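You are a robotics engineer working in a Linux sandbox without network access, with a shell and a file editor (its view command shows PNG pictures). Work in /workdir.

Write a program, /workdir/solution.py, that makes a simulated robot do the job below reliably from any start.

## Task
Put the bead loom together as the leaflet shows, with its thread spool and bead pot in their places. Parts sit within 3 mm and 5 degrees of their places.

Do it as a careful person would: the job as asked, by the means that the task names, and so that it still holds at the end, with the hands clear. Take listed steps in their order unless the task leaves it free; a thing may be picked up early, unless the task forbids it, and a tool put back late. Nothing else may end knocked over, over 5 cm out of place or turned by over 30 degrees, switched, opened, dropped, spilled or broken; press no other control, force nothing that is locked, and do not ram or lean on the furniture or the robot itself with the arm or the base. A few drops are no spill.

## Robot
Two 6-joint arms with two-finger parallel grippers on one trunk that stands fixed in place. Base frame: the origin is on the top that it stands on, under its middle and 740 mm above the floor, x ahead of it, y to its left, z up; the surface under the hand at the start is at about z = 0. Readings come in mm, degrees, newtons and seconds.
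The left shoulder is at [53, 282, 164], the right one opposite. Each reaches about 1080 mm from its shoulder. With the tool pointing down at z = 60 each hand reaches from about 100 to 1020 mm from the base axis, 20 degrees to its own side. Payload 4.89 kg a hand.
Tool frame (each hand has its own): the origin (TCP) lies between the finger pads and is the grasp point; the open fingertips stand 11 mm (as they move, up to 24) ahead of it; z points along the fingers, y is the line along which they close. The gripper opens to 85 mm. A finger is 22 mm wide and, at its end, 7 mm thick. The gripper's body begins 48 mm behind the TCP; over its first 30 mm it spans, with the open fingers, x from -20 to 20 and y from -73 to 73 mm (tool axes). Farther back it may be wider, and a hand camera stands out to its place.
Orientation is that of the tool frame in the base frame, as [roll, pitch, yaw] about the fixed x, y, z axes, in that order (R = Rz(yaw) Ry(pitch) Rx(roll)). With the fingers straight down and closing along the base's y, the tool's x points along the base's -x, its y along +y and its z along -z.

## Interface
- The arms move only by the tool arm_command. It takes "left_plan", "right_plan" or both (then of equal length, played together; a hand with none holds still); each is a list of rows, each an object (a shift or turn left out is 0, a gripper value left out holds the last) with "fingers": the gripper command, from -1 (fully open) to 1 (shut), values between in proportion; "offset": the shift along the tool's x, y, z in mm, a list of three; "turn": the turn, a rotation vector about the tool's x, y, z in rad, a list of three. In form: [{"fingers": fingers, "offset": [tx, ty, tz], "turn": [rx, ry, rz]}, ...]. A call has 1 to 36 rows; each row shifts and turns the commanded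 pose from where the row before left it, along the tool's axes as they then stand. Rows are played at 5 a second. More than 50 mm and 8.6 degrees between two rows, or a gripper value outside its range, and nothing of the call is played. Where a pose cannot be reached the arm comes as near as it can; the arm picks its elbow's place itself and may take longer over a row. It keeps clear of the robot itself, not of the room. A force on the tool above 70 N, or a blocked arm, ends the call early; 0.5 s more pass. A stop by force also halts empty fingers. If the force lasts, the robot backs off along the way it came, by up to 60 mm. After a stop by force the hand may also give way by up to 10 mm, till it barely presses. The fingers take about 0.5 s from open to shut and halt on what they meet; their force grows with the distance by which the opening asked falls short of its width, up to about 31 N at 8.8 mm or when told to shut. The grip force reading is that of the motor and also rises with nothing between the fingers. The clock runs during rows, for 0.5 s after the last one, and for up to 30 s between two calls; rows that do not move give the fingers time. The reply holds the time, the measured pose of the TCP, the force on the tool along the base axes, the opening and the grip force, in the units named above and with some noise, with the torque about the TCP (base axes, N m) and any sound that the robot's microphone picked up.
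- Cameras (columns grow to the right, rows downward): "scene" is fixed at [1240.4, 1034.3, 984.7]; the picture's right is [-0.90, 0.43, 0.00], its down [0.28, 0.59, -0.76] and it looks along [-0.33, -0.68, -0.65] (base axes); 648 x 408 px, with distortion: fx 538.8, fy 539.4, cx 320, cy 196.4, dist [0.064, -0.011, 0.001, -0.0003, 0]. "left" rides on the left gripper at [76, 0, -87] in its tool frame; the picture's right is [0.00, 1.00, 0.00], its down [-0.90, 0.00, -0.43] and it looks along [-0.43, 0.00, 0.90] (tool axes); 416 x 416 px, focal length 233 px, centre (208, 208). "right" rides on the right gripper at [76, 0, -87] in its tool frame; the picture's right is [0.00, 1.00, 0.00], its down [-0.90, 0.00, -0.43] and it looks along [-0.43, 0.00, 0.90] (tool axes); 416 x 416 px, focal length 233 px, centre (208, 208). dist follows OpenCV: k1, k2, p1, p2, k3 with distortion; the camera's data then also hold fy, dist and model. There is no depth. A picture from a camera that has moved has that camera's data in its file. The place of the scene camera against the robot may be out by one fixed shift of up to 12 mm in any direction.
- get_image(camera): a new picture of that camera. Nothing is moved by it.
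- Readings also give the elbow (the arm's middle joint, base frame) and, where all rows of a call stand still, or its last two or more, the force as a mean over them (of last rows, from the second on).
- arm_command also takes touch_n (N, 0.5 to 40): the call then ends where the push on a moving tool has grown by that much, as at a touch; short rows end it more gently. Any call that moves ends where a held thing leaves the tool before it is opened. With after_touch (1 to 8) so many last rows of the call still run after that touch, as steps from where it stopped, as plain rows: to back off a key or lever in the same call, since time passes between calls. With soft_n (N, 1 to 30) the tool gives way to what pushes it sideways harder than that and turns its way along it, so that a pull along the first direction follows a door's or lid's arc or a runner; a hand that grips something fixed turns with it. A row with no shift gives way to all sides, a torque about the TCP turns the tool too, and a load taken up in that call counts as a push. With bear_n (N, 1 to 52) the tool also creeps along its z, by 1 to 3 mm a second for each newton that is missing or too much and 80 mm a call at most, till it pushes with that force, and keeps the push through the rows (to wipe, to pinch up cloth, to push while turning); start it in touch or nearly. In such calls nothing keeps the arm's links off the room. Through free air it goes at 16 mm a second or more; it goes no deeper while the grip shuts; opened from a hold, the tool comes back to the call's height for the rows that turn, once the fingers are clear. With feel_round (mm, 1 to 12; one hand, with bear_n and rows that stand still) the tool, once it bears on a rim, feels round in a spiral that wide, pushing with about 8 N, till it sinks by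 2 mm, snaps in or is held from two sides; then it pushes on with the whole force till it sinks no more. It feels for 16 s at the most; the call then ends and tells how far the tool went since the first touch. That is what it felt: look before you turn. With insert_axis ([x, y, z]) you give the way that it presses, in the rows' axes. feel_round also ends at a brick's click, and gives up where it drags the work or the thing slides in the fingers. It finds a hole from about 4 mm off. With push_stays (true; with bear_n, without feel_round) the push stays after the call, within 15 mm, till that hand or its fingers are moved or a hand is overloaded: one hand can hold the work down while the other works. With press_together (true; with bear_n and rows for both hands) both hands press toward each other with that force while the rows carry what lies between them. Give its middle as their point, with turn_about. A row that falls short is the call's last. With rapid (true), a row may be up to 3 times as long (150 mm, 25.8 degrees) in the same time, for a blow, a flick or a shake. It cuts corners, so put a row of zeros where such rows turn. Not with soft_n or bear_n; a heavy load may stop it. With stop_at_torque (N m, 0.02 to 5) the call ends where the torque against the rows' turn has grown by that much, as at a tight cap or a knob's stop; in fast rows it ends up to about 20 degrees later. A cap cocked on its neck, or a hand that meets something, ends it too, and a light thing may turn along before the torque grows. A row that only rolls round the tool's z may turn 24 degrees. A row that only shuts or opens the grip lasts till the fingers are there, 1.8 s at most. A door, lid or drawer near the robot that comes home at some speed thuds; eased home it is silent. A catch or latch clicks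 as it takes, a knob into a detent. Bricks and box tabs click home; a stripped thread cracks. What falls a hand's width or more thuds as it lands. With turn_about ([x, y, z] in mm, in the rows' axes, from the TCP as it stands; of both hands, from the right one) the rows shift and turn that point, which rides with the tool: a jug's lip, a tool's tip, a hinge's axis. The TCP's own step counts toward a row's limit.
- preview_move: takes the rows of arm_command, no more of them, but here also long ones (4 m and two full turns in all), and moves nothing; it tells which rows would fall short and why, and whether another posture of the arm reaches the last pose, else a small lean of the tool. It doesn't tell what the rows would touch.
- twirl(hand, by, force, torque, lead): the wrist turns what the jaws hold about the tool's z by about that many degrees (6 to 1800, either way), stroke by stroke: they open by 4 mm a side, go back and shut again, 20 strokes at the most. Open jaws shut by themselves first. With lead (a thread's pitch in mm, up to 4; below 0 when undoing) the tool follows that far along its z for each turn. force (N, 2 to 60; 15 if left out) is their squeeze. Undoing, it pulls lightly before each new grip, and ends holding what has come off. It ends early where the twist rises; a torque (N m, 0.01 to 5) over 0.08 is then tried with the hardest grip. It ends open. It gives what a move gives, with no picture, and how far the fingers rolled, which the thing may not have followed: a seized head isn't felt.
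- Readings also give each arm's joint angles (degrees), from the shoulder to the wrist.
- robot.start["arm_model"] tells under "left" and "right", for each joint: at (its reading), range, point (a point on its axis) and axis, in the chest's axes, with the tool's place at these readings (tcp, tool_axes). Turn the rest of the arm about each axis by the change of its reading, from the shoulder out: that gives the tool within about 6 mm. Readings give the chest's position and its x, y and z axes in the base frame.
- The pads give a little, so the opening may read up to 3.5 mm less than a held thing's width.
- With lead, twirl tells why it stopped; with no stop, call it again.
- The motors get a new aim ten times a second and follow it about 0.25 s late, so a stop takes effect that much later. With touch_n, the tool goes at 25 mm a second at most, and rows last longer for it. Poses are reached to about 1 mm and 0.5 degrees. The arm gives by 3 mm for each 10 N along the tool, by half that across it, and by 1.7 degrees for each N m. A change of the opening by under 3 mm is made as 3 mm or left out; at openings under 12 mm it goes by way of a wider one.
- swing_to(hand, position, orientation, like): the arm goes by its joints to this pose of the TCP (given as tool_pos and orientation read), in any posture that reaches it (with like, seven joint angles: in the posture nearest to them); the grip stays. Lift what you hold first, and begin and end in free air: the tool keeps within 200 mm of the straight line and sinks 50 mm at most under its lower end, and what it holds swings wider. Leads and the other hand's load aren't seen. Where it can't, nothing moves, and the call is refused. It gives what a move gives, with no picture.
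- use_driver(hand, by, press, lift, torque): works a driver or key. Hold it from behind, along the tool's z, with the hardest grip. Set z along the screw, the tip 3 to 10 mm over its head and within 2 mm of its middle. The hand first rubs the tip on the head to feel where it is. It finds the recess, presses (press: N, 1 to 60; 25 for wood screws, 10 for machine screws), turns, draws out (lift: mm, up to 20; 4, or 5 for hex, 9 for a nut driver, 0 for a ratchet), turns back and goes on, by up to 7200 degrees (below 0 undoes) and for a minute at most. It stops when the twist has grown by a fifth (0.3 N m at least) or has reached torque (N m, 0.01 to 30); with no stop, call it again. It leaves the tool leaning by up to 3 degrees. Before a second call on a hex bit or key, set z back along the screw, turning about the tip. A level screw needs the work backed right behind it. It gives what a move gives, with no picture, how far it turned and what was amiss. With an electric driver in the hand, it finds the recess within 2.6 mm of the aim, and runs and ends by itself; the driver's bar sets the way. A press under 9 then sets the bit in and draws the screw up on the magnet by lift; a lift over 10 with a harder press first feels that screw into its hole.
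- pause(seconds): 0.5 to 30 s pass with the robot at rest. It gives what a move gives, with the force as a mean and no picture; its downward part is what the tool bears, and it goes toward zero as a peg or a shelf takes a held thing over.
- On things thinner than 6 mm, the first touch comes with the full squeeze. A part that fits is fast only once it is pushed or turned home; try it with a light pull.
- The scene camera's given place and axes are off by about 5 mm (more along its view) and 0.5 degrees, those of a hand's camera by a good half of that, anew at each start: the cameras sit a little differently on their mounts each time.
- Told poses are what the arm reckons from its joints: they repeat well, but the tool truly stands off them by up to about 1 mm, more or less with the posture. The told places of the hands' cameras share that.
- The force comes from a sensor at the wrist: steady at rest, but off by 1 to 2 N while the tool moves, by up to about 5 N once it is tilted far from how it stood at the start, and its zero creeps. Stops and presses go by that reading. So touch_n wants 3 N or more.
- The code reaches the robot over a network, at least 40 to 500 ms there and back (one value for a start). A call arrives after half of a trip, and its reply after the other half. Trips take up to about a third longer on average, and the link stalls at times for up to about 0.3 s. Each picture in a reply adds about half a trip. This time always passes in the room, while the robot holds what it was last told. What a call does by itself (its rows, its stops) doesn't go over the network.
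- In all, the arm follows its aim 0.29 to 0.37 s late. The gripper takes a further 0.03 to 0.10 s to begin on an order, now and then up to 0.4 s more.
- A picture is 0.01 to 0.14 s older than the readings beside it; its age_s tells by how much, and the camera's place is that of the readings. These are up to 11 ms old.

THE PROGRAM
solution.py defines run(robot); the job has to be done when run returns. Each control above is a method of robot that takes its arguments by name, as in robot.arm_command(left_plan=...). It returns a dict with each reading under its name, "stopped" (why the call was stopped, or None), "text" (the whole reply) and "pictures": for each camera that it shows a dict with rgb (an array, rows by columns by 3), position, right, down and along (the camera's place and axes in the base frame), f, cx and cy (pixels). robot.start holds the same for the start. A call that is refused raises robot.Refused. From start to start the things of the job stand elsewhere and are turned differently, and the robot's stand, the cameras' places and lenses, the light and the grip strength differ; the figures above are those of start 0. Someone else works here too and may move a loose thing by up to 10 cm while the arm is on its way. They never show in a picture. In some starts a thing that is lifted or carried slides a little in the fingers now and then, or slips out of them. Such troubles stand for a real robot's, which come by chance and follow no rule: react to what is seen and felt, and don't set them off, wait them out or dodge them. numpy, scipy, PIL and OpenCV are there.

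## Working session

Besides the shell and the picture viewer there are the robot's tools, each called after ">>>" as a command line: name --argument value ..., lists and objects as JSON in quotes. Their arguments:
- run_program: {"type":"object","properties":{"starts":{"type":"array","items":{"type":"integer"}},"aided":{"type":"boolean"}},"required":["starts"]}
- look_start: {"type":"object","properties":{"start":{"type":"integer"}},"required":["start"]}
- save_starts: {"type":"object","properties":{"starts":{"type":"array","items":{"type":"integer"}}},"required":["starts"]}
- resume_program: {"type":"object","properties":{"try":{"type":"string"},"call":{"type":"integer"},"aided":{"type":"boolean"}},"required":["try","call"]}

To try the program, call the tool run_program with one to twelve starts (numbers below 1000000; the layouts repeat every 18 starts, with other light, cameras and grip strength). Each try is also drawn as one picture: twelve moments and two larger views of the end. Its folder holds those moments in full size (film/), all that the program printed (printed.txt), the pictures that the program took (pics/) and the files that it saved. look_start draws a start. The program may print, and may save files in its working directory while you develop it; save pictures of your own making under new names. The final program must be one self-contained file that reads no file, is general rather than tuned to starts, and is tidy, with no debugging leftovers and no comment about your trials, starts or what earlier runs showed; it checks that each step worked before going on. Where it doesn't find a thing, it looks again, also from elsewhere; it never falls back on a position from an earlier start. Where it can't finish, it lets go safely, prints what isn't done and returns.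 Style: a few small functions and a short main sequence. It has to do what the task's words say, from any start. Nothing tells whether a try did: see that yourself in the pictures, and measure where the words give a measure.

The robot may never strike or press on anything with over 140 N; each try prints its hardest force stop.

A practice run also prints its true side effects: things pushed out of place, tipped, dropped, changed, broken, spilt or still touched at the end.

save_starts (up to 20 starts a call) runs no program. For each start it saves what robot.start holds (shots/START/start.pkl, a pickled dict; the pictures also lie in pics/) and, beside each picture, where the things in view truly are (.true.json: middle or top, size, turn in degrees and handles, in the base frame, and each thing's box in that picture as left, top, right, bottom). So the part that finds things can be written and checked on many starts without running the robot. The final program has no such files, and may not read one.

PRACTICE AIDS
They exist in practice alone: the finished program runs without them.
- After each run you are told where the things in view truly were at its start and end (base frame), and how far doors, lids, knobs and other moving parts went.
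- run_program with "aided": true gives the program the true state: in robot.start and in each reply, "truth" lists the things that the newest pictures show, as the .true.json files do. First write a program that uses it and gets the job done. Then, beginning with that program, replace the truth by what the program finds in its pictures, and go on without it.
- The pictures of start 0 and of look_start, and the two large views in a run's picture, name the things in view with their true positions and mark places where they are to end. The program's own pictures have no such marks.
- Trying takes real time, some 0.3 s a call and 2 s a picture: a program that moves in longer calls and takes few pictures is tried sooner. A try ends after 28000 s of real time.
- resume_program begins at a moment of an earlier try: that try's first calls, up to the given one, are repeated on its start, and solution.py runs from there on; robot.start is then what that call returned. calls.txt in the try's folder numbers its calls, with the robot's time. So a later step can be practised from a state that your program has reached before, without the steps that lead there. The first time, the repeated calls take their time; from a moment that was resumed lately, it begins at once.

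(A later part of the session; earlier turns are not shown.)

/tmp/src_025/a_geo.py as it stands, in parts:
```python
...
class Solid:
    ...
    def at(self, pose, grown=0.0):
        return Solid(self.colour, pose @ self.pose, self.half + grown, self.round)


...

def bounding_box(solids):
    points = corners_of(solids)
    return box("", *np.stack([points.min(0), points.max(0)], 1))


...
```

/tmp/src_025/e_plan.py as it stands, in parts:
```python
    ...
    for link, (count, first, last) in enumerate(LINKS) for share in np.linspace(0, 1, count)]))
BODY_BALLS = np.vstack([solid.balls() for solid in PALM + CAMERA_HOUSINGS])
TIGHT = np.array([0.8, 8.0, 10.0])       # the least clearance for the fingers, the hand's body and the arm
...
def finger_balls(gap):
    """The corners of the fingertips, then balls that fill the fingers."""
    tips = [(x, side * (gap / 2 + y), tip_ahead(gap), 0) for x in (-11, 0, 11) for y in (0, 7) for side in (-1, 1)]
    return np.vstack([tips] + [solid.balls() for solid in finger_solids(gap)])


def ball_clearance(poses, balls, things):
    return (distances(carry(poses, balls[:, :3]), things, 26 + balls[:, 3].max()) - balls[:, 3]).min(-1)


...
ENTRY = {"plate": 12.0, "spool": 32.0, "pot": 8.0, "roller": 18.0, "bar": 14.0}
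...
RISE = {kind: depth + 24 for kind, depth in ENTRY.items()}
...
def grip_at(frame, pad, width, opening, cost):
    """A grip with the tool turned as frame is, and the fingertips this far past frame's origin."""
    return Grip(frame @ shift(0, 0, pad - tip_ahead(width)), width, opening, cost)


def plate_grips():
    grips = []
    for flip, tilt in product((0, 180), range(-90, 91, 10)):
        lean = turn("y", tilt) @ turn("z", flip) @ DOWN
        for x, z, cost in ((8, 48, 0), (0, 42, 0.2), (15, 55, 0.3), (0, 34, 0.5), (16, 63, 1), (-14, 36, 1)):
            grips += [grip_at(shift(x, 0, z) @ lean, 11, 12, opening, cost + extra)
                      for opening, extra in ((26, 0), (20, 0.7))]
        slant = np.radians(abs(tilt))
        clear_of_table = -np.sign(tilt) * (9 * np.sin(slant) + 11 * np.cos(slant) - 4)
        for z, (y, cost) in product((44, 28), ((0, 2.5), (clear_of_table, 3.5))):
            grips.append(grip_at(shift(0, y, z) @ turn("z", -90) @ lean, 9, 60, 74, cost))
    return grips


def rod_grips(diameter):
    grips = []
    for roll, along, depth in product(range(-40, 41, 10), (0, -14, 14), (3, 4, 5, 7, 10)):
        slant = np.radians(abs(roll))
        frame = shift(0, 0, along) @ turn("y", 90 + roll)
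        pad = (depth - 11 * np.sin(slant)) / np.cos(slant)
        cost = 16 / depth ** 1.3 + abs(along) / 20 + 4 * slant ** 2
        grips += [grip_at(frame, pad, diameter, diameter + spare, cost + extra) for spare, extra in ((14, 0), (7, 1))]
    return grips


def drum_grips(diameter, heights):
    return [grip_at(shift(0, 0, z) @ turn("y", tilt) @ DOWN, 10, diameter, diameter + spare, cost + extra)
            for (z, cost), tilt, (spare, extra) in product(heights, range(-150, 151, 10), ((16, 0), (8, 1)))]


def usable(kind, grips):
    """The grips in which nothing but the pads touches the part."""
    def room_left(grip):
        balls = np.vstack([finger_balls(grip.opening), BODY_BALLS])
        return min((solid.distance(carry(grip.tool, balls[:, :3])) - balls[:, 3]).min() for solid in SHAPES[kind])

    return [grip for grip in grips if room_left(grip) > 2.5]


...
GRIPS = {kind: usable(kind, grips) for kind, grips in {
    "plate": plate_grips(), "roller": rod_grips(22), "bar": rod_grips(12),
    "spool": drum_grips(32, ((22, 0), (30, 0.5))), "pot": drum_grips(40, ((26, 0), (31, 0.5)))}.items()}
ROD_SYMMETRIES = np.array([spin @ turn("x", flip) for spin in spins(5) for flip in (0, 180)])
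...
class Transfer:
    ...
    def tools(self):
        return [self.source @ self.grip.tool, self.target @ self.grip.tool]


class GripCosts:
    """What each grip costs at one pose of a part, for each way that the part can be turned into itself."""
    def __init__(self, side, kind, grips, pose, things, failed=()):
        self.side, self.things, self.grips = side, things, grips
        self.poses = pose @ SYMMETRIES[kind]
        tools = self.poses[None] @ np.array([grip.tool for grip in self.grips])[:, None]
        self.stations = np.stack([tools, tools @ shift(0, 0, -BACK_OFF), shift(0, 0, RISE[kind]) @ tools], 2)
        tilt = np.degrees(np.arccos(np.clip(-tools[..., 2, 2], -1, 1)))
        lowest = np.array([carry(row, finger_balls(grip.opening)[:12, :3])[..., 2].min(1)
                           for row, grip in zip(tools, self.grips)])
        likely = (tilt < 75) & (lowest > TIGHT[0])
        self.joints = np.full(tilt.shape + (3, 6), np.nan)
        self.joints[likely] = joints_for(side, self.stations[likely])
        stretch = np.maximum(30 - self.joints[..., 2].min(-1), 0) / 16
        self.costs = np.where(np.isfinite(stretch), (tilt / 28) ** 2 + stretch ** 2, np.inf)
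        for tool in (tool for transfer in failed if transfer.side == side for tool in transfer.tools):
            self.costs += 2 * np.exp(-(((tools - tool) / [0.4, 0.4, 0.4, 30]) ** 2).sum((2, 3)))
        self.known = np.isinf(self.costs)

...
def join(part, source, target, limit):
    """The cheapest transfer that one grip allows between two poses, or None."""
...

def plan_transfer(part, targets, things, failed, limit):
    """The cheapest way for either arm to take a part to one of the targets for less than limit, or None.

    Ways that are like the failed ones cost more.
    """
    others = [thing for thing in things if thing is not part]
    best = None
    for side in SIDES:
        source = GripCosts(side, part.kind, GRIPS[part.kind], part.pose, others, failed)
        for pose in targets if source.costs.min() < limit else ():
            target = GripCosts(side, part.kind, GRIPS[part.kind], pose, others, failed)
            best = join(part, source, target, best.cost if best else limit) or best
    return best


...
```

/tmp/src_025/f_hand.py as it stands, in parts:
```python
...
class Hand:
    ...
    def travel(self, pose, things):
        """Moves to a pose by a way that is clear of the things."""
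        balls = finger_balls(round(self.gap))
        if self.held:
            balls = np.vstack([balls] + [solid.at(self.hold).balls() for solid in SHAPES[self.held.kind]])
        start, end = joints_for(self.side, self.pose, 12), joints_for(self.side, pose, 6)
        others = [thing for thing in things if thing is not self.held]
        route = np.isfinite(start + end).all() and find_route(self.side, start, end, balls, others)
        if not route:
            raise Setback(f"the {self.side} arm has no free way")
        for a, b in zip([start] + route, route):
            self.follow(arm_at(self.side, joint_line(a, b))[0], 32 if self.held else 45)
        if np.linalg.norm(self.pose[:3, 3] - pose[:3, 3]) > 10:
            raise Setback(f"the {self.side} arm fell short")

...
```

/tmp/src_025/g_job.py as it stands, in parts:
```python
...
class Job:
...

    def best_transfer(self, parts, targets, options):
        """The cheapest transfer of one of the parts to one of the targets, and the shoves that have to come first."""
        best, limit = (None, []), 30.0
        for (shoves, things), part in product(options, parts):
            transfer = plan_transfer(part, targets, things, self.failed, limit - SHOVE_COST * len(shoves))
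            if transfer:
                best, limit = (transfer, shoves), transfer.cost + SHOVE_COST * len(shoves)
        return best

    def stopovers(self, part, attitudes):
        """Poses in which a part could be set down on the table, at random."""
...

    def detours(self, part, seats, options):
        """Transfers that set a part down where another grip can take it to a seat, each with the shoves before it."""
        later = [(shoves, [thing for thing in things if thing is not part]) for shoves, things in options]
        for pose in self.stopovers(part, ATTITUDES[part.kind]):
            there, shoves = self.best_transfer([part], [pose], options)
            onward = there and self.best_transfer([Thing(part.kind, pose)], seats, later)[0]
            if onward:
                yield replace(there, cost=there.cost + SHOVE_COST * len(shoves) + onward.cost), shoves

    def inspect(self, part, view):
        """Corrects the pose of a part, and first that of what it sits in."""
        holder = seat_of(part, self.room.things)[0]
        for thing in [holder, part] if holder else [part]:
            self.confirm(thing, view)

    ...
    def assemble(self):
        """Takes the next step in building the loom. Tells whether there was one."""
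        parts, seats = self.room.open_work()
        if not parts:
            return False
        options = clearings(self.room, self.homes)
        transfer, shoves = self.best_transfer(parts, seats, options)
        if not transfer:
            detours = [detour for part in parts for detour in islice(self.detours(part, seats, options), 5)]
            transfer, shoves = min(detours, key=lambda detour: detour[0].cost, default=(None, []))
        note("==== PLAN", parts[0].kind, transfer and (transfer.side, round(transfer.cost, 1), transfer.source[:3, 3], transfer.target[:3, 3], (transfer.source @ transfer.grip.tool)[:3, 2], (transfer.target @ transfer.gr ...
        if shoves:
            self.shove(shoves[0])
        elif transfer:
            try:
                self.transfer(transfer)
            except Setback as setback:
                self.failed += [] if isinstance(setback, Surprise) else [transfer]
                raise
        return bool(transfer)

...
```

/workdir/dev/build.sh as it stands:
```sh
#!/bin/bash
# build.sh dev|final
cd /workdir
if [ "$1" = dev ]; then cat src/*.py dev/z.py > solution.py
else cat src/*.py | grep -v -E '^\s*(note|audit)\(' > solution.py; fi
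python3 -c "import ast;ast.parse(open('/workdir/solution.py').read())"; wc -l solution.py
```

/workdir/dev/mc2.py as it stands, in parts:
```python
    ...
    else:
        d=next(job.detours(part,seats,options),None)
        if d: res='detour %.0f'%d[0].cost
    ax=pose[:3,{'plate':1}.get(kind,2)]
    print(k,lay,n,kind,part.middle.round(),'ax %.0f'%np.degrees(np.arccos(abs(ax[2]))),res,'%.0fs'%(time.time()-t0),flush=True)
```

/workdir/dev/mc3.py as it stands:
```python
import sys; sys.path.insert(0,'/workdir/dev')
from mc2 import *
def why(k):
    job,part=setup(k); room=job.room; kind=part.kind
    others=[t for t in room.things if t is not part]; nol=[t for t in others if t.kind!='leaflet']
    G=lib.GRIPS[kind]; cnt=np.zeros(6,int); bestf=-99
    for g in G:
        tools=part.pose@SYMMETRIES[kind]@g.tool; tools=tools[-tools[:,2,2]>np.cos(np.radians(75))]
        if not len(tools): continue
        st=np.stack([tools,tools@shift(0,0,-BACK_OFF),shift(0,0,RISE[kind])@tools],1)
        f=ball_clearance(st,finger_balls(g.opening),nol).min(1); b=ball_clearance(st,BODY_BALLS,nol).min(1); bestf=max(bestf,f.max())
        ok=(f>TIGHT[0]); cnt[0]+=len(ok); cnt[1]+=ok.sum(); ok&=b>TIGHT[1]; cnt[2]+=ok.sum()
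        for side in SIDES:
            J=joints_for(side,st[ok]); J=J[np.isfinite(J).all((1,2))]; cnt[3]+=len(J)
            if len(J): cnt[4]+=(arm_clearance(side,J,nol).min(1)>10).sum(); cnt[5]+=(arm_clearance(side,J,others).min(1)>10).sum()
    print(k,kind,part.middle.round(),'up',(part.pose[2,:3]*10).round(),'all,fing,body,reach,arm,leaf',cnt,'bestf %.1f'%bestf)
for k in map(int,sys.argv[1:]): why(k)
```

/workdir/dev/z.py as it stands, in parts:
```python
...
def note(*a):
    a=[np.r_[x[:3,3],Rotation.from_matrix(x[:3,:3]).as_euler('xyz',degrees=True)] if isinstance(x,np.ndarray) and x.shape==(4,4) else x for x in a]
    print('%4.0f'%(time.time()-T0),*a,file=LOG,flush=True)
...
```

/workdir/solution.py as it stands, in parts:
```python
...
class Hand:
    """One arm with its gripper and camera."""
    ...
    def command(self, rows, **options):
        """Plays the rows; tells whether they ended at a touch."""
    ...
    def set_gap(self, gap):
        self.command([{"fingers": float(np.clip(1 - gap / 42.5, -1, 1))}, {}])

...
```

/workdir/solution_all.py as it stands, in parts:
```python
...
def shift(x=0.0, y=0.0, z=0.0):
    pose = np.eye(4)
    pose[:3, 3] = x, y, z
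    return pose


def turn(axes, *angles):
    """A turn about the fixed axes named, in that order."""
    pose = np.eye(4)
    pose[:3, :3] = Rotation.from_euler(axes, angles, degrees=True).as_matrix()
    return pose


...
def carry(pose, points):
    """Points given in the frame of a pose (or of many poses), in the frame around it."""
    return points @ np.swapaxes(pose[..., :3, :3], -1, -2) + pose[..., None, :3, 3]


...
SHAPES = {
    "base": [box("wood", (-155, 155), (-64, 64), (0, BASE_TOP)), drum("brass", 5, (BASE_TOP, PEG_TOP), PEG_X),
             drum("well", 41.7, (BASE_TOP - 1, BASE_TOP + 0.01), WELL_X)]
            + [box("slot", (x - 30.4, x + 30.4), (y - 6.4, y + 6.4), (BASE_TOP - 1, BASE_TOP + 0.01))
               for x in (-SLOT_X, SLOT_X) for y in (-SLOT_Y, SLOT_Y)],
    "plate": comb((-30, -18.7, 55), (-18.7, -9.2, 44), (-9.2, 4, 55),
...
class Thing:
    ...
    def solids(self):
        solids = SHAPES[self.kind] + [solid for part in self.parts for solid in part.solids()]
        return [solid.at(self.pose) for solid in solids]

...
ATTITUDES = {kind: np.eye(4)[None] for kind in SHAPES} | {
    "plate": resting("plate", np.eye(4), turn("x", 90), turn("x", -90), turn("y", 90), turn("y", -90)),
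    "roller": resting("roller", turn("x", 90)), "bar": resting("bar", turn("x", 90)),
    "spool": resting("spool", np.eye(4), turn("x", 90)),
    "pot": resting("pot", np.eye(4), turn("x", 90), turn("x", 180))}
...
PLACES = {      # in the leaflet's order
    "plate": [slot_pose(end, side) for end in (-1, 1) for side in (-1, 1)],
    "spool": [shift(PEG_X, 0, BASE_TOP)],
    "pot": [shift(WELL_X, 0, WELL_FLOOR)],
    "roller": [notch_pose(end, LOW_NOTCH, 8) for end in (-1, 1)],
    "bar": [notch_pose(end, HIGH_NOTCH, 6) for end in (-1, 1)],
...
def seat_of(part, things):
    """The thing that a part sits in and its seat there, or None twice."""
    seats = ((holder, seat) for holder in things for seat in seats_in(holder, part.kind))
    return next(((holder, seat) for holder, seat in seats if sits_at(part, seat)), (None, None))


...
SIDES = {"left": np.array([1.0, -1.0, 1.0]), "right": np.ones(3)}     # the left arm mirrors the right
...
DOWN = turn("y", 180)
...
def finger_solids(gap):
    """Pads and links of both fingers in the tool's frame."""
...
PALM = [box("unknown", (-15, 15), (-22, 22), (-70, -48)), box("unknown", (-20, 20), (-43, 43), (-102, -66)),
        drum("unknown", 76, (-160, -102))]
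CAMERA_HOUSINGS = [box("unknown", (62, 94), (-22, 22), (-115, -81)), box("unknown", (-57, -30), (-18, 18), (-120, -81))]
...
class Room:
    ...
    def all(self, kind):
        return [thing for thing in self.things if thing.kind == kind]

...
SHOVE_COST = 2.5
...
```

```bash
cd /workdir; export OMP_NUM_THREADS=1; cat /tmp/b0.txt /tmp/b1.txt | awk '{print $4, $(NF-1)=="FAIL"?"FAIL":$(NF-2)}' | sort | uniq -c; pkill -f mc2.py; python3 - <<'EOF'
p='src/e_plan.py'; s=open(p).read()
a=s.index('def plate_grips():'); b=s.index('def rod_grips(')
s=s[:a]+'''def face_grips():
    """A plate taken by its two faces."""
    spots = ((8, 48, 0), (0, 42, 0.2), (15, 55, 0.3), (0, 34, 0.5), (16, 63, 1), (-14, 36, 1))
    return [grip_at(shift(x, 0, z) @ turn("zy", flip, tilt) @ DOWN, 11, 12, opening, cost + extra)
            for flip, tilt, (x, z, cost), (opening, extra)
            in product((0, 180), range(-120, 121, 10), spots, ((26, 0), (20, 0.7)))]


def edge_grips():
    """A plate taken by its two sides, or by its foot and its low shoulder."""
    spans = [(shift(0, 0, z), 60) for z in (44, 28, 13)] + [(shift(-13, 0, 27.5) @ turn("y", 90), 55)]
    grips = []
    for (middle, width), flip, tilt in product(spans, (0, 180), range(-160, 161, 10)):
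        slant = np.radians(tilt)
        flush = 9 * abs(np.sin(slant)) + 11 * abs(np.cos(slant))      # leaves the fingertips level with its middle
        for (back, cost), (spare, extra) in product(((0, 2.5), (flush - 4, 3.5), (flush - 1, 6)), ((14, 0), (7, 1.5))):
            frame = middle @ shift(0, -np.sign(tilt) * back, 0) @ turn("z", -90) @ turn("zy", flip, tilt) @ DOWN
            grips.append(grip_at(frame, 9, width, width + spare, cost + extra))
    return grips


'''+s[b:]
a=s.index('def drum_grips('); b=s.index('def usable(')
s=s[:a]+'''def drum_grips(diameter, height, spots):
    """The spool or the pot taken round its side, or by its two ends when it has fallen over."""
    ways = [(shift(0, 0, z) @ turn("y", tilt), 10, diameter, cost)
            for (z, cost), tilt in product(spots, range(-180, 180, 10))]
    ways += [(shift(0, 0, height / 2) @ turn("x", angle), 6, height, 1) for angle in (-90, 90)]
    return [grip_at(frame @ DOWN, pad, width, width + spare, cost + extra)
            for (frame, pad, width, cost), (spare, extra) in product(ways, ((16, 0), (8, 1)))]


'''+s[b:]
s=s.replace('''    "plate": plate_grips(), "roller": rod_grips(22), "bar": rod_grips(12),
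    "spool": drum_grips(32, ((22, 0), (30, 0.5))), "pot": drum_grips(40, ((26, 0), (31, 0.5)))}.items()}''','''    "plate": face_grips() + edge_grips(), "roller": rod_grips(22), "bar": rod_grips(12),
    "spool": drum_grips(32, 38, ((22, 0), (30, 0.5))),
    "pot": drum_grips(40, 35, ((26, 0), (31, 0.5), (17, 2)))}.items()}''')
s=s.replace('''        lowest = np.array([carry(row, finger_balls(grip.opening)[:12, :3])[..., 2].min(1)
                           for row, grip in zip(tools, self.grips)])
''','''        tips = np.array([finger_balls(grip.opening)[:12, :3].T for grip in grips])
        lowest = (tools[..., 2, :3] @ tips).min(-1) + tools[..., 2, 3]
''')
open(p,'w').write(s)
p='src/g_job.py'; s=open(p).read()
a=s.index('    def detours(self'); b=s.index('    def inspect(')
s=s[:a]+'''    def detours(self, part, seats, options, stops):
        """Transfers that set a part down where other grips get it to a seat, with so many stops in all.

        Each comes with the shoves before it, and costs as much as the whole way.
        """
        for pose in self.stopovers(part, ATTITUDES[part.kind]):
            there, shoves = self.best_transfer([part], [pose], options)
            if not there:
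                continue
            later = Thing(part.kind, pose)
            then = [(shoves, [later if thing is part else thing for thing in things]) for shoves, things in options]
            if stops > 1:
                onward = next(self.detours(later, seats, then, stops - 1), [None])[0]
            else:
                onward = self.best_transfer([later], seats, then)[0]
            if onward:
                yield replace(there, cost=there.cost + SHOVE_COST * len(shoves) + onward.cost), shoves

'''+s[b:]
s=s.replace('''        if not transfer:
            detours = [detour for part in parts for detour in islice(self.detours(part, seats, options), 5)]
            transfer, shoves = min(detours, key=lambda detour: detour[0].cost, default=(None, []))
''','''        for stops in (1, 2):
            if not transfer:
                detours = [each for part in parts for each in islice(self.detours(part, seats, options, stops), 5)]
                transfer, shoves = min(detours, key=lambda detour: detour[0].cost, default=(None, []))
''')
open(p,'w').write(s)
p='dev/mc2.py'; s=open(p).read()
s=s.replace('''        d=next(job.detours(part,seats,options),None)
        if d: res='detour %.0f'%d[0].cost
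''','''        for stops in (1,2):
            d=next(job.detours(part,seats,options,stops),None)
            if d: res='detour%d %.0f'%(stops,d[0].cost); break
''')
open(p,'w').write(s)
EOF
cat /tmp/b0.txt /tmp/b1.txt > /tmp/base_mc.txt; python3 -c "
import sys,time; sys.path.insert(0,'dev'); t=time.time()
from lib import *
print({k:len(g) for k,g in GRIPS.items()},time.time()-t)"
F=$(grep -h FAIL /tmp/base_mc.txt | awk '{printf "%s,",$1}'); echo $F; (python3 dev/mc2.py "k in [$F][::2]" > /tmp/b0.txt 2>&1 &) ; (python3 dev/mc2.py "k in [$F][1::2]" > /tmp/b1.txt 2>&1 &); sleep 500; cat /tmp/b0.txt /tmp/b1.txt | sort -n
```

```text
      1 bar FAIL
     31 bar direct
     30 plate FAIL
     23 plate detour
     16 plate direct
      4 pot FAIL
      8 pot detour
      5 pot direct
      1 roller FAIL
     35 roller direct
      2 spool FAIL
      4 spool detour
     11 spool direct
{'plate': 1976, 'roller': 270, 'bar': 270, 'spool': 148, 'pot': 220} 0.9411947727203369
2,6,20,24,26,30,42,60,64,70,84,86,88,120,122,142,144,148,1,3,7,25,27,31,41,47,55,61,65,67,89,99,101,107,145,153,169,183,
1 0 0 plate [ 846. -286.   28.] ax 54 detour1 10 4s
2 0 1 plate [ 820. -349.   21.] ax 0 detour1 17 3s
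3 0 1 plate [ 853. -307.   30.] ax 50 detour1 10 4s
6 0 3 plate [914.   1.  23.] ax 33 detour1 11 4s
7 0 3 plate [ 822. -210.   29.] ax 60 detour1 12 4s
20 1 0 plate [ 817. -226.   33.] ax 33 detour1 25 4s
24 1 2 plate [849. -61.  21.] ax 31 detour2 25 9s
25 1 2 plate [ 853. -133.   45.] ax 90 detour1 13 3s
26 1 3 plate [828.  15.  26.] ax 0 detour1 28 3s
27 1 3 plate [861. -59.  17.] ax 22 detour1 27 3s
30 1 5 pot [732.  95.  40.] ax 88 detour1 11 5s
31 1 5 pot [777. 156.  40.] ax 88 detour1 10 5s
41 2 0 plate [ 849. -163.   18.] ax 26 detour1 17 3s
42 2 1 plate [ 789. -105.   17.] ax 22 detour1 24 3s
47 2 3 plate [918. 149.  26.] ax 0 detour1 15 5s
55 2 7 roller [992.  -9.  12.] ax 90 FAIL 50s
60 3 0 plate [ 944. -317.   42.] ax 53 detour1 19 6s
61 3 0 plate [ 924. -238.   36.] ax 64 detour1 11 4s
64 3 2 plate [809. -37.  26.] ax 0 detour2 20 11s
65 3 2 plate [1010. -340.   38.] ax 59 FAIL 10s
67 3 3 plate [ 977. -334.   21.] ax 0 detour1 14 5s
70 3 5 pot [868. -40.  38.] ax 0 detour1 19 5s
84 4 2 plate [ 871. -214.   17.] ax 13 detour1 21 3s
86 4 3 plate [937.  16.  26.] ax 0 detour1 17 5s
88 4 4 spool [ 993. -211.   16.] ax 90 detour1 8 5s
89 4 4 spool [996. -44.  16.] ax 90 FAIL 13s
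99 4 9 bar [946.  79.  23.] ax 72 FAIL 325s
101 5 0 plate [ 858. -324.   35.] ax 29 detour1 14 3s
107 5 3 plate [866.  40.  37.] ax 27 detour1 16 4s
120 6 0 plate [ 868. -254.   21.] ax 30 detour1 18 3s
122 6 1 plate [ 864. -339.   25.] ax 35 detour1 11 3s
142 7 0 plate [ 933. -371.   42.] ax 52 detour1 16 3s
144 7 1 plate [ 921. -401.   41.] ax 36 detour1 18 3s
145 7 1 plate [ 854. -291.   29.] ax 55 detour1 17 3s
148 7 3 plate [ 908. -108.   23.] ax 25 detour1 23 4s
153 7 5 pot [797. -87.  37.] ax 0 detour1 22 4s
169 8 3 plate [ 961. -170.    6.] ax 0 detour2 19 9s
183 9 0 plate [ 817. -170.   16.] ax 21 detour1 13 3s
```

```bash
cd /workdir; export OMP_NUM_THREADS=1; python3 - <<'EOF'
p='src/a_geo.py'; s=open(p).read()
s=s.replace('''def bounding_box(solids):''','''def balls_of(solids):
    return np.vstack([solid.balls() for solid in solids])


def bounding_box(solids):''')
open(p,'w').write(s)
p='src/e_plan.py'; s=open(p).read()
s=s.replace("BODY_BALLS = np.vstack([solid.balls() for solid in PALM + CAMERA_HOUSINGS])","BODY_BALLS = balls_of(PALM + CAMERA_HOUSINGS)")
s=s.replace("return np.vstack([tips] + [solid.balls() for solid in finger_solids(gap)])","return np.vstack([tips, balls_of(finger_solids(gap))])")
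s=s.replace('''def plan_transfer(''','''def uncovered(kind, targets, things):
    """The targets over which no loose part lies in the way."""
    loose = [thing for thing in things if thing.kind in PLACES and not seat_of(thing, things)[0]]
    lifts, balls = np.array([shift(0, 0, height) for height in (3, ENTRY[kind], RISE[kind])]), balls_of(SHAPES[kind])
    return [pose for pose in targets if ball_clearance(lifts @ pose, balls, loose).min() > 1]


def plan_transfer(''')
s=s.replace('''    best = None
    for side in SIDES:
        source = GripCosts''','''    best, targets = None, uncovered(part.kind, targets, others)
    for side in SIDES:
        source = GripCosts''')
open(p,'w').write(s)
p='src/f_hand.py'; s=open(p).read()
s=s.replace("balls = np.vstack([balls] + [solid.at(self.hold).balls() for solid in SHAPES[self.held.kind]])","balls = np.vstack([balls, balls_of(Thing(self.held.kind, self.hold).solids())])")
open(p,'w').write(s)
EOF
(python3 dev/mc2.py "k%2==0 and k!=99" > /tmp/b0.txt 2>&1 &) ; (python3 dev/mc2.py "k%2==1 and k!=99" > /tmp/b1.txt 2>&1 &); sleep 570; cat /tmp/b0.txt /tmp/b1.txt | wc -l;  grep -h FAIL /tmp/b0.txt /tmp/b1.txt
```

```text
186
55 2 7 roller [992.  -9.  12.] ax 90 FAIL 50s
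65 3 2 plate [1010. -340.   38.] ax 59 FAIL 10s
89 4 4 spool [996. -44.  16.] ax 90 FAIL 14s
```

```bash
for i in $(seq 57); do pgrep -f dev/mc2.py >/dev/null || break; sleep 10; done; cat /tmp/b0.txt /tmp/b1.txt | awk '{print $4, $(NF-1)=="FAIL"?"FAIL":$(NF-2)}' | sort | uniq -c; grep -h FAIL /tmp/b0.txt /tmp/b1.txt
```

```text
      1    print(k,lay,n,kind,part.middle.round(),'ax %.0f'%np.degrees(np.arccos(abs(ax[2]))),res,'%.0fs'%(time.time()-t0),flush=True)
      1 bar FAIL
     37 bar direct
      1 plate FAIL
     57 plate detour1
      6 plate detour2
     20 plate direct
     13 pot detour1
      7 pot direct
      2 roller FAIL
     40 roller direct
      1 spool FAIL
      7 spool detour1
     12 spool direct
      1 value encountered
158 7 8 bar [863. -23.  26.] ax 90 FAIL 924s
55 2 7 roller [992.  -9.  12.] ax 90 FAIL 50s
65 3 2 plate [1010. -340.   38.] ax 59 FAIL 10s
89 4 4 spool [996. -44.  16.] ax 90 FAIL 14s
217 10 7 roller [987.  42.  31.] ax 90 FAIL 505s
```

```bash
cd /workdir; export OMP_NUM_THREADS=1; pkill -f mc2.py; grep -h -B3 -A3 "value encountered" /tmp/b0.txt /tmp/b1.txt | head; python3 - <<'EOF'
p='src/g_job.py'; s=open(p).read()
s=s.replace('''    def best_transfer(self, parts, targets, options):
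        """The cheapest transfer of one of the parts to one of the targets, and the shoves that have to come first."""
        best, limit = (None, []), 30.0
''','''    def best_transfer(self, parts, targets, options, limit=30.0):
        """The cheapest transfer of one of the parts to one of the targets, and the shoves that have to come first."""
        best = None, []
''')
s=s.replace('''        for pose in self.stopovers(part, ATTITUDES[part.kind]):
            there, shoves = self.best_transfer([part], [pose], options)
''','''        ways_in = [option for option in options if can_take(part, option[1])]
        for pose in self.stopovers(part, ATTITUDES[part.kind]):
            there, shoves = self.best_transfer([part], [pose], ways_in)
''')
s=s.replace('''    def best_transfer(self, parts, targets, options, limit=30.0):''','''    def best_transfer(self, parts, targets, options):''').replace("        best = None, []\n","        best, limit = (None, []), 30.0\n")
open(p,'w').write(s)
p='src/e_plan.py'; s=open(p).read()
s=s.replace('''def uncovered(''','''def can_take(part, things):
    """Whether either arm has any grip on a part where it lies."""
    others = [thing for thing in things if thing is not part]
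    sources = (GripCosts(side, part.kind, GRIPS[part.kind], part.pose, others) for side in SIDES)
    return any(join(part, source, source, np.inf) for source in sources)


def uncovered(''')
open(p,'w').write(s)
EOF
python3 dev/mc2.py "k in (158,217,99,55)"; python3 dev/mc3.py 158 217 99
```

```text
221 10 9 bar [993. 150.  12.] ax 83 direct 5 7s
223 11 0 plate [ 876. -161.   26.] ax 0 detour1 18 3s
225 11 1 plate [ 862. -266.   30.] ax 90 detour1 6 3s
/workdir/dev/mc2.py:25: RuntimeWarning: invalid value encountered in arccos
  print(k,lay,n,kind,part.middle.round(),'ax %.0f'%np.degrees(np.arccos(abs(ax[2]))),res,'%.0fs'%(time.time()-t0),flush=True)
227 11 2 plate [801. -73.  26.] ax nan detour1 29 5s
229 11 3 plate [ 836. -106.   26.] ax 0 detour1 16 3s
55 2 7 roller [992.  -9.  12.] ax 90 FAIL 6s
99 4 9 bar [946.  79.  23.] ax 72 FAIL 23s
158 7 8 bar [863. -23.  26.] ax 90 FAIL 58s
217 10 7 roller [987.  42.  31.] ax 90 FAIL 22s
158 bar [863. -23.  26.] up [6. 8. 0.] all,fing,body,reach,arm,leaf [15840     0     0     0     0     0] bestf -0.0
217 roller [987.  42.  31.] up [8. 6. 0.] all,fing,body,reach,arm,leaf [15780     0     0     0     0     0] bestf 0.2
99 bar [946.  79.  23.] up [-7.  7.  3.] all,fing,body,reach,arm,leaf [15540  1326  1201     0     0     0] bestf 7.7
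```

```bash
cd /workdir; export OMP_NUM_THREADS=1; sed -i 's/product(range(-40, 41, 10), (0, -14, 14), (3, 4, 5, 7, 10))/product(range(-40, 41, 10), (0, -14, 14, -27, 27), (3, 4, 5, 7, 10))/' src/e_plan.py; python3 dev/mc3.py 158 217 99 55;  sed -i 's/(0, -14, 14, -27, 27)/(0, -14, 14)/' src/e_plan.py
cat > dev/force2.py <<'EOF'


# ---- practice only: drop things at random, to exercise the recovery paths
FORCE_KINDS={'plate':0.6,'spool':0.6,'pot':0.6,'roller':0.0,'bar':0.0}; FORCE_MAX={'plate':4,'spool':1,'pot':1,'roller':1,'bar':1}
FRNG=[]
_follow=Hand.follow
def follow(self,poses,stride,**o):
    if not FRNG: FRNG.append(np.random.default_rng(int(self.robot.start['pictures']['left']['rgb'].sum())))
    if self.held and stride==32 and self.held.kind in FORCE_KINDS:
        k=self.held.kind; r=FRNG[0]
        if FORCE_MAX[k]>0 and self.held not in DROPPED and r.random()<FORCE_KINDS[k]:
            FORCE_MAX[k]-=1; DROPPED.append(self.held); n=max(2,int(len(poses)*r.uniform(.15,1)))
            _follow(self,poses[:n],stride); note('FORCED DROP',k,self.held.pose)
            t=[0,0,0]; d=(self.pose[:3,:3].T@np.r_[r.normal(size=2)*5,3]).tolist()
            self.command([{'turn':(r.normal(size=3)*.05).tolist()},{'fingers':float(1-(self.grip.width+25)/42.5) if self.grip.width<50 else -1.,'offset':d},{'offset':d},{'offset':d},{},{}]); self.set_gap(0)
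    return _follow(self,poses,stride,**o)
DROPPED=[]
Hand.follow=follow
EOF
dev/build.sh dev; cat dev/force2.py >> solution.py
```

```text
158 bar [863. -23.  26.] up [6. 8. 0.] all,fing,body,reach,arm,leaf [26400     2     2     0     0     0] bestf 0.8
217 roller [987.  42.  31.] up [8. 6. 0.] all,fing,body,reach,arm,leaf [26300   832   832     0     0     0] bestf 8.7
99 bar [946.  79.  23.] up [-7.  7.  3.] all,fing,body,reach,arm,leaf [25900  2060  1846     0     0     0] bestf 7.9
55 roller [992.  -9.  12.] up [ 0. 10.  0.] all,fing,body,reach,arm,leaf [26100  4762  4084     4     4     4] bestf 9.6
1862 solution.py
```

```bash
cd /workdir; export OMP_NUM_THREADS=1; sed -i 's/product(range(-40, 41, 10), (0, -14, 14), (3, 4, 5, 7, 10))/product(range(-40, 41, 10), (0, -14, 14, -27, 27), (3, 4, 5, 7, 10))/; s|cost = 16 / depth \*\* 1.3 + abs(along) / 20 + 4 \* slant \*\* 2|cost = 16 / depth ** 1.3 + abs(along / 16) ** 3 + 4 * slant ** 2|' src/e_plan.py; grep -n "abs(along" src/e_plan.py; dev/build.sh dev; cat dev/force2.py >> solution.py
```

```text
128:        cost = 16 / depth ** 1.3 + abs(along / 16) ** 3 + 4 * slant ** 2
1862 solution.py
```

>>> run_program --starts '[200,201,202,203,204,205,206,207]' --aided true

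```text
start 200: the program ran to its end; ended at 1674 s after 642 calls; force stops 0; side effects: none; picture: runs/027_start200/film.png
truly, at the start (base frame, mm): loom base middle [870.0, 12.0, 26.0], turned 95.0 degrees; notched side plate middle [778.0, -358.0, 46.0], turned -23.0 degrees; notched side plate middle [796.0, -316.0, 46.0], turned -23.0 degrees; notched side plate middle [814.0, -273.0, 46.0], turned -23.0 degrees; notched side plate middle [831.0, -231.0, 46.0], turned -23.0 degrees; wooden roller middle [1016.0, 76.0, 11.0], turned 13.0 degrees; steel warp bar middle [682.0, 211.0, 6.0], turned -167.0 degrees; wooden roller middle [722.0, 72.0, 11.0], turned 26.0 degrees; steel warp bar middle [848.0, 190.0, 6.0], turned 75.0 degrees; purple thread spool middle [930.0, -363.0, 19.0], turned 145.0 degrees; orange bead pot middle [746.0, 256.0, 18.0], turned -80.0 degrees; leaflet middle [554.0, 235.0, 133.0], turned -90.0 degrees; jump ring wire spool middle [400.0, -720.0, 75.0], turned -180.0 degrees; red sorting dish middle [270.0, -860.0, 76.0], turned -180.0 degrees; roller rest middle [904.0, 308.0, 12.0], turned 97.0 degrees; jar lid middle [500.0, -940.0, 128.0], turned 180.0 degrees
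truly, at the end (base frame, mm): loom base middle [867.0, 15.0, 26.0], turned 95.0 degrees; notched side plate middle [836.0, -100.0, 49.0], turned -85.0 degrees; notched side plate middle [919.0, -92.0, 49.0], turned -85.0 degrees; notched side plate middle [816.0, 123.0, 49.0], turned 95.0 degrees; notched side plate middle [899.0, 131.0, 49.0], turned 95.0 degrees; wooden roller middle [879.0, -111.0, 56.0], turned 95.0 degrees; steel warp bar middle [860.0, 111.0, 83.0], turned 95.0 degrees; wooden roller middle [856.0, 141.0, 56.0], turned 95.0 degrees; steel warp bar middle [876.0, -80.0, 83.0], turned 95.0 degrees; purple thread spool middle [871.0, -20.0, 39.0], turned -91.0 degrees; orange bead pot middle [865.0, 51.0, 30.0], turned -140.0 degrees; jump ring wire spool middle [400.0, -720.0, 75.0], turned -180.0 degrees
Setback: the plate slipped out of the fingers.
Setback: the plate slipped out of the fingers.
Setback: the plate slipped out of the fingers.
Setback: the spool slipped out of the fingers.
Setback: the pot slipped out of the fingers.
The loom is put together.

start 201: the program ran to its end; ended at 2613 s after 980 calls; force stops 0; side effects: bl cheek2 on the floor; picture: runs/027_start201/film.png
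truly, at the start (base frame, mm): loom base middle [843.0, -47.0, 26.0], turned 90.0 degrees; notched side plate middle [980.0, -391.0, 46.0], turned 34.0 degrees; notched side plate middle [955.0, -353.0, 46.0], turned 34.0 degrees; notched side plate middle [929.0, -315.0, 46.0], turned 34.0 degrees; notched side plate middle [903.0, -277.0, 46.0], turned 34.0 degrees; wooden roller middle [997.0, -39.0, 11.0], turned -103.0 degrees; steel warp bar middle [911.0, 202.0, 12.0], turned -176.0 degrees; wooden roller middle [747.0, 311.0, 11.0], turned -171.0 degrees; steel warp bar middle [939.0, 412.0, 6.0], turned 59.0 degrees; purple thread spool middle [764.0, -273.0, 19.0], turned -132.0 degrees; orange bead pot middle [769.0, 172.0, 18.0], turned 142.0 degrees; leaflet middle [554.0, 185.0, 133.0], turned -90.0 degrees; leaflet middle [550.0, -265.0, 133.0], turned 96.0 degrees; large stone tray middle [250.0, 222.0, 6.0], turned -90.0 degrees
truly, at the end (base frame, mm): loom base middle [841.0, -47.0, 26.0], turned 90.0 degrees; notched side plate middle [800.0, -159.0, 49.0], turned -90.0 degrees; notched side plate middle [799.0, 65.0, 49.0], turned 90.0 degrees; notched side plate middle [884.0, -159.0, 49.0], turned -90.0 degrees; wooden roller middle [1012.0, 72.0, 11.0], turned 84.0 degrees; steel warp bar middle [911.0, 202.0, 12.0], turned -176.0 degrees; wooden roller middle [747.0, 311.0, 11.0], turned -171.0 degrees; steel warp bar middle [939.0, 412.0, 6.0], turned 59.0 degrees; purple thread spool middle [763.0, -269.0, 19.0], turned -132.0 degrees; orange bead pot middle [769.0, 172.0, 18.0], turned 142.0 degrees; jump ring wire spool middle [400.0, -770.0, 75.0], turned 180.0 degrees
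Setback: the plate slipped out of the fingers.
Setback: the plate slipped out of the fingers.
Setback: the plate slipped out of the fingers.
Setback: the plate slipped out of the fingers.
Setback: the plate slipped out of the fingers.
Not done: 1 x plate not in place; 1 x spool not in place; 1 x pot not in place; 2 x roller not in place; 2 x bar not in place

start 202: the program ran to its end; ended at 2085 s after 837 calls; force stops 0; side effects: bl cheek2 on the floor; picture: runs/027_start202/film.png
truly, at the start (base frame, mm): loom base middle [875.0, -15.0, 26.0], turned -90.0 degrees; notched side plate middle [934.0, -385.0, 46.0], turned 18.0 degrees; notched side plate middle [920.0, -341.0, 46.0], turned 18.0 degrees; notched side plate middle [906.0, -297.0, 46.0], turned 18.0 degrees; notched side plate middle [892.0, -254.0, 46.0], turned 18.0 degrees; wooden roller middle [794.0, 337.0, 11.0], turned 78.0 degrees; steel warp bar middle [894.0, 182.0, 6.0], turned -90.0 degrees; wooden roller middle [793.0, 267.0, 11.0], turned -82.0 degrees; steel warp bar middle [868.0, 440.0, 6.0], turned -73.0 degrees; purple thread spool middle [1023.0, -231.0, 19.0], turned 141.0 degrees; orange bead pot middle [747.0, 198.0, 18.0], turned 24.0 degrees; leaflet middle [554.0, 235.0, 133.0], turned -90.0 degrees; jump ring wire spool middle [400.0, -720.0, 75.0], turned 180.0 degrees; blue gemstone middle [308.0, 217.0, 13.0], turned -90.0 degrees; green gemstone middle [308.0, 324.0, 12.0], turned -90.0 degrees; red gemstone middle [250.0, 272.0, 14.0], turned -90.0 degrees
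truly, at the end (base frame, mm): loom base middle [871.0, -14.0, 26.0], turned -91.0 degrees; notched side plate middle [830.0, 98.0, 49.0], turned 90.0 degrees; notched side plate middle [828.0, -126.0, 49.0], turned -91.0 degrees; notched side plate middle [1683.0, -251.0, -699.0], turned 1.0 degrees; notched side plate middle [911.0, -126.0, 49.0], turned -91.0 degrees; wooden roller middle [794.0, 337.0, 11.0], turned 78.0 degrees; steel warp bar middle [894.0, 176.0, 6.0], turned -92.0 degrees; wooden roller middle [793.0, 267.0, 11.0], turned -82.0 degrees; steel warp bar middle [868.0, 440.0, 6.0], turned -73.0 degrees; purple thread spool middle [1023.0, -231.0, 19.0], turned 141.0 degrees; orange bead pot middle [747.0, 198.0, 18.0], turned 24.0 degrees; jump ring wire spool middle [400.0, -720.0, 75.0], turned 180.0 degrees
Setback: the plate slipped out of the fingers.
Setback: the plate slipped out of the fingers.
Setback: the plate does not go in.
Setback: the plate slipped out of the fingers.
Setback: the plate slipped out of the fingers.
Not done: 1 x plate not in place; 1 x spool not in place; 1 x pot not in place; 2 x roller not in place; 2 x bar not in place

start 203: the program ran to its end; ended at 1870 s after 739 calls; force stops 0; side effects: none; picture: runs/027_start203/film.png
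truly, at the start (base frame, mm): loom base middle [826.0, 49.0, 26.0], turned 100.0 degrees; notched side plate middle [857.0, -327.0, 46.0], turned 9.0 degrees; notched side plate middle [850.0, -282.0, 46.0], turned 9.0 degrees; notched side plate middle [843.0, -236.0, 46.0], turned 9.0 degrees; notched side plate middle [835.0, -191.0, 46.0], turned 9.0 degrees; wooden roller middle [984.0, 34.0, 11.0], turned 44.0 degrees; steel warp bar middle [991.0, 285.0, 6.0], turned -38.0 degrees; wooden roller middle [930.0, 551.0, 12.0], turned 104.0 degrees; steel warp bar middle [824.0, 463.0, 6.0], turned -24.0 degrees; purple thread spool middle [699.0, 36.0, 19.0], turned 159.0 degrees; orange bead pot middle [833.0, 327.0, 18.0], turned -25.0 degrees; leaflet middle [554.0, 285.0, 133.0], turned -90.0 degrees; jump ring wire spool middle [400.0, -670.0, 75.0], turned 180.0 degrees; roller rest middle [940.0, 383.0, 12.0], turned 86.0 degrees; red sorting dish middle [270.0, -810.0, 76.0], turned 180.0 degrees; jar lid middle [500.0, -890.0, 128.0], turned 180.0 degrees
truly, at the end (base frame, mm): loom base middle [825.0, 50.0, 26.0], turned 100.0 degrees; notched side plate middle [765.0, 154.0, 49.0], turned 100.0 degrees; notched side plate middle [848.0, 168.0, 49.0], turned 100.0 degrees; notched side plate middle [802.0, -68.0, 49.0], turned -81.0 degrees; notched side plate middle [885.0, -54.0, 49.0], turned -80.0 degrees; wooden roller middle [845.0, -74.0, 56.0], turned 100.0 degrees; steel warp bar middle [841.0, -44.0, 83.0], turned -80.0 degrees; wooden roller middle [804.0, 174.0, 56.0], turned 100.0 degrees; steel warp bar middle [809.0, 144.0, 83.0], turned 99.0 degrees; purple thread spool middle [831.0, 14.0, 39.0], turned -140.0 degrees;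 orange bead pot middle [819.0, 85.0, 30.0], turned 67.0 degrees; jump ring wire spool middle [400.0, -670.0, 75.0], turned 180.0 degrees
Setback: the plate slipped out of the fingers.
Setback: the plate slipped out of the fingers.
Setback: the plate slipped out of the fingers.
Setback: the plate slipped out of the fingers.
Setback: the plate does not go in.
Setback: the spool slipped out of the fingers.
Setback: the pot slipped out of the fingers.
The loom is put together.

start 204: the program ran to its end; ended at 2115 s after 824 calls; force stops 0; side effects: none; picture: runs/027_start204/film.png
truly, at the start (base frame, mm): loom base middle [834.0, -77.0, 26.0], turned 79.0 degrees; notched side plate middle [811.0, -447.0, 46.0], turned 5.0 degrees; notched side plate middle [807.0, -401.0, 46.0], turned 5.0 degrees; notched side plate middle [804.0, -355.0, 46.0], turned 5.0 degrees; notched side plate middle [800.0, -309.0, 46.0], turned 5.0 degrees; wooden roller middle [979.0, -69.0, 11.0], turned -156.0 degrees; steel warp bar middle [752.0, 262.0, 6.0], turned -159.0 degrees; wooden roller middle [1001.0, 51.0, 11.0], turned -64.0 degrees; steel warp bar middle [887.0, 334.0, 6.0], turned -98.0 degrees; purple thread spool middle [842.0, -562.0, 19.0], turned 11.0 degrees; orange bead pot middle [824.0, 201.0, 18.0], turned -111.0 degrees; leaflet middle [554.0, 135.0, 133.0], turned -90.0 degrees; leaflet middle [540.0, -339.0, 133.0], turned 86.0 degrees; green gemstone middle [308.0, 224.0, 12.0], turned -90.0 degrees; blue gemstone middle [308.0, 117.0, 13.0], turned -90.0 degrees; green gemstone middle [250.0, 227.0, 12.0], turned -90.0 degrees
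truly, at the end (base frame, mm): loom base middle [833.0, -77.0, 26.0], turned 79.0 degrees; notched side plate middle [853.0, -195.0, 49.0], turned -101.0 degrees; notched side plate middle [770.0, -179.0, 49.0], turned -101.0 degrees; notched side plate middle [814.0, 41.0, 49.0], turned 79.0 degrees; notched side plate middle [897.0, 25.0, 49.0], turned 79.0 degrees; wooden roller middle [810.0, -200.0, 56.0], turned 79.0 degrees; steel warp bar middle [851.0, 17.0, 83.0], turned 79.0 degrees; wooden roller middle [857.0, 48.0, 56.0], turned -101.0 degrees; steel warp bar middle [815.0, -170.0, 83.0], turned -101.0 degrees; purple thread spool middle [827.0, -112.0, 39.0], turned -126.0 degrees; orange bead pot middle [840.0, -41.0, 30.0], turned 98.0 degrees
Setback: the plate slipped out of the fingers.
Setback: the plate slipped out of the fingers.
Setback: the plate slipped out of the fingers.
Setback: the plate slipped out of the fingers.
Setback: the spool slipped out of the fingers.
Setback: the pot slipped out of the fingers.
The loom is put together.

start 205: the program ran to its end; ended at 1712 s after 671 calls; force stops 0; side effects: none; picture: runs/027_start205/film.png
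truly, at the start (base frame, mm): loom base middle [836.0, -90.0, 26.0], turned 90.0 degrees; notched side plate middle [962.0, -429.0, 46.0], turned 35.0 degrees; notched side plate middle [936.0, -392.0, 46.0], turned 35.0 degrees; notched side plate middle [909.0, -354.0, 46.0], turned 35.0 degrees; notched side plate middle [883.0, -316.0, 46.0], turned 35.0 degrees; wooden roller middle [975.0, 31.0, 11.0], turned -141.0 degrees; steel warp bar middle [930.0, 124.0, 12.0], turned -93.0 degrees; wooden roller middle [726.0, 80.0, 11.0], turned 165.0 degrees; steel warp bar middle [819.0, 321.0, 6.0], turned 24.0 degrees; purple thread spool middle [742.0, -395.0, 19.0], turned -2.0 degrees; orange bead pot middle [703.0, -175.0, 18.0], turned -6.0 degrees; leaflet middle [526.0, -325.0, 133.0], turned 88.0 degrees; leaflet middle [554.0, 135.0, 133.0], turned -90.0 degrees; green gemstone middle [308.0, 224.0, 12.0], turned -90.0 degrees; small stone tray middle [250.0, -352.0, 6.0], turned -90.0 degrees; green gemstone middle [250.0, 227.0, 12.0], turned -90.0 degrees
truly, at the end (base frame, mm): loom base middle [838.0, -89.0, 26.0], turned 90.0 degrees; notched side plate middle [795.0, 22.0, 49.0], turned 90.0 degrees; notched side plate middle [881.0, -201.0, 49.0], turned -90.0 degrees; notched side plate middle [797.0, -202.0, 49.0], turned -90.0 degrees; notched side plate middle [879.0, 23.0, 49.0], turned 90.0 degrees; wooden roller middle [839.0, -216.0, 56.0], turned -90.0 degrees; steel warp bar middle [837.0, 6.0, 83.0], turned -90.0 degrees; wooden roller middle [837.0, 36.0, 56.0], turned 90.0 degrees; steel warp bar middle [839.0, -185.0, 83.0], turned -90.0 degrees; purple thread spool middle [838.0, -125.0, 39.0], turned 80.0 degrees; orange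 bead pot middle [838.0, -54.0, 30.0], turned -69.0 degrees
Setback: the plate slipped out of the fingers.
Setback: the plate slipped out of the fingers.
Setback: the plate slipped out of the fingers.
Setback: the plate slipped out of the fingers.
Setback: the spool is not where it should be.
Setback: the spool slipped out of the fingers.
Setback: the pot slipped out of the fingers.
The loom is put together.

start 206: the program ran to its end; ended at 1815 s after 679 calls; force stops 0; side effects: none; picture: runs/027_start206/film.png
truly, at the start (base frame, mm): loom base middle [896.0, -28.0, 26.0], turned 176.0 degrees; notched side plate middle [903.0, -288.0, 46.0], turned 15.0 degrees; notched side plate middle [891.0, -244.0, 46.0], turned 15.0 degrees; notched side plate middle [879.0, -200.0, 46.0], turned 15.0 degrees; notched side plate middle [867.0, -155.0, 46.0], turned 15.0 degrees; wooden roller middle [769.0, 248.0, 11.0], turned -131.0 degrees; steel warp bar middle [871.0, 481.0, 6.0], turned -31.0 degrees; wooden roller middle [969.0, 482.0, 11.0], turned -144.0 degrees; steel warp bar middle [712.0, 374.0, 6.0], turned 4.0 degrees; purple thread spool middle [863.0, -413.0, 19.0], turned 34.0 degrees; orange bead pot middle [825.0, 375.0, 18.0], turned -79.0 degrees; jump ring wire spool middle [400.0, -670.0, 75.0], turned -180.0 degrees; red sorting dish middle [270.0, -810.0, 76.0], turned -180.0 degrees; jar lid middle [500.0, -890.0, 128.0], turned 180.0 degrees; clasp jar middle [500.0, -890.0, 93.0], turned -180.0 degrees; leaflet middle [515.0, -184.0, 133.0], turned 87.0 degrees
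truly, at the end (base frame, mm): loom base middle [890.0, -29.0, 26.0], turned 176.0 degrees; notched side plate middle [999.0, -78.0, 49.0], turned -4.0 degrees; notched side plate middle [776.0, -63.0, 49.0], turned 176.0 degrees; notched side plate middle [1004.0, 6.0, 49.0], turned -4.0 degrees; notched side plate middle [781.0, 21.0, 49.0], turned 176.0 degrees; wooden roller middle [765.0, -21.0, 56.0], turned -4.0 degrees; steel warp bar middle [985.0, -35.0, 83.0], turned 176.0 degrees; wooden roller middle [1015.0, -37.0, 56.0], turned 176.0 degrees; steel warp bar middle [795.0, -23.0, 83.0], turned -4.0 degrees; purple thread spool middle [925.0, -31.0, 39.0], turned 116.0 degrees; orange bead pot middle [854.0, -26.0, 30.0], turned -87.0 degrees; jump ring wire spool middle [400.0, -670.0, 75.0], turned -180.0 degrees
Setback: the plate slipped out of the fingers.
Setback: the plate slipped out of the fingers.
Setback: the plate slipped out of the fingers.
Setback: the plate slipped out of the fingers.
Setback: the spool slipped out of the fingers.
Setback: the pot slipped out of the fingers.
The loom is put together.

start 207: the program ran to its end; ended at 1291 s after 502 calls; force stops 0; side effects: none; picture: runs/027_start207/film.png
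truly, at the start (base frame, mm): loom base middle [838.0, 16.0, 26.0], turned 91.0 degrees; notched side plate middle [852.0, -360.0, 46.0], turned 9.0 degrees; notched side plate middle [845.0, -314.0, 46.0], turned 9.0 degrees; notched side plate middle [838.0, -269.0, 46.0], turned 9.0 degrees; notched side plate middle [831.0, -224.0, 46.0], turned 9.0 degrees; wooden roller middle [984.0, 99.0, 11.0], turned 167.0 degrees; steel warp bar middle [841.0, 286.0, 6.0], turned -180.0 degrees; wooden roller middle [970.0, 421.0, 15.0], turned -18.0 degrees; steel warp bar middle [719.0, 292.0, 6.0], turned -7.0 degrees; purple thread spool middle [728.0, 35.0, 19.0], turned -143.0 degrees; orange bead pot middle [970.0, -24.0, 18.0], turned -58.0 degrees; leaflet middle [554.0, 235.0, 133.0], turned -90.0 degrees; leaflet middle [563.0, -232.0, 133.0], turned 81.0 degrees; slotted stand middle [842.0, -292.0, 8.0], turned 99.0 degrees; green gemstone middle [308.0, 324.0, 12.0], turned -90.0 degrees; blue gemstone middle [308.0, 217.0, 13.0], turned -90.0 degrees
truly, at the end (base frame, mm): loom base middle [836.0, 16.0, 26.0], turned 92.0 degrees; notched side plate middle [873.0, 130.0, 49.0], turned 92.0 degrees; notched side plate middle [883.0, -94.0, 49.0], turned -88.0 degrees; notched side plate middle [789.0, 126.0, 49.0], turned 93.0 degrees; notched side plate middle [799.0, -98.0, 49.0], turned -88.0 degrees; wooden roller middle [841.0, -110.0, 56.0], turned -88.0 degrees; steel warp bar middle [832.0, 112.0, 83.0], turned 92.0 degrees; wooden roller middle [830.0, 142.0, 56.0], turned 93.0 degrees; steel warp bar middle [839.0, -79.0, 83.0], turned -88.0 degrees; purple thread spool middle [837.0, -20.0, 39.0], turned -50.0 degrees; orange bead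 pot middle [835.0, 52.0, 30.0], turned -9.0 degrees; jump ring wire spool middle [400.0, -720.0, 75.0], turned 180.0 degrees
Setback: the plate slipped out of the fingers.
Setback: the plate slipped out of the fingers.
Setback: the spool slipped out of the fingers.
The loom is put together.
```

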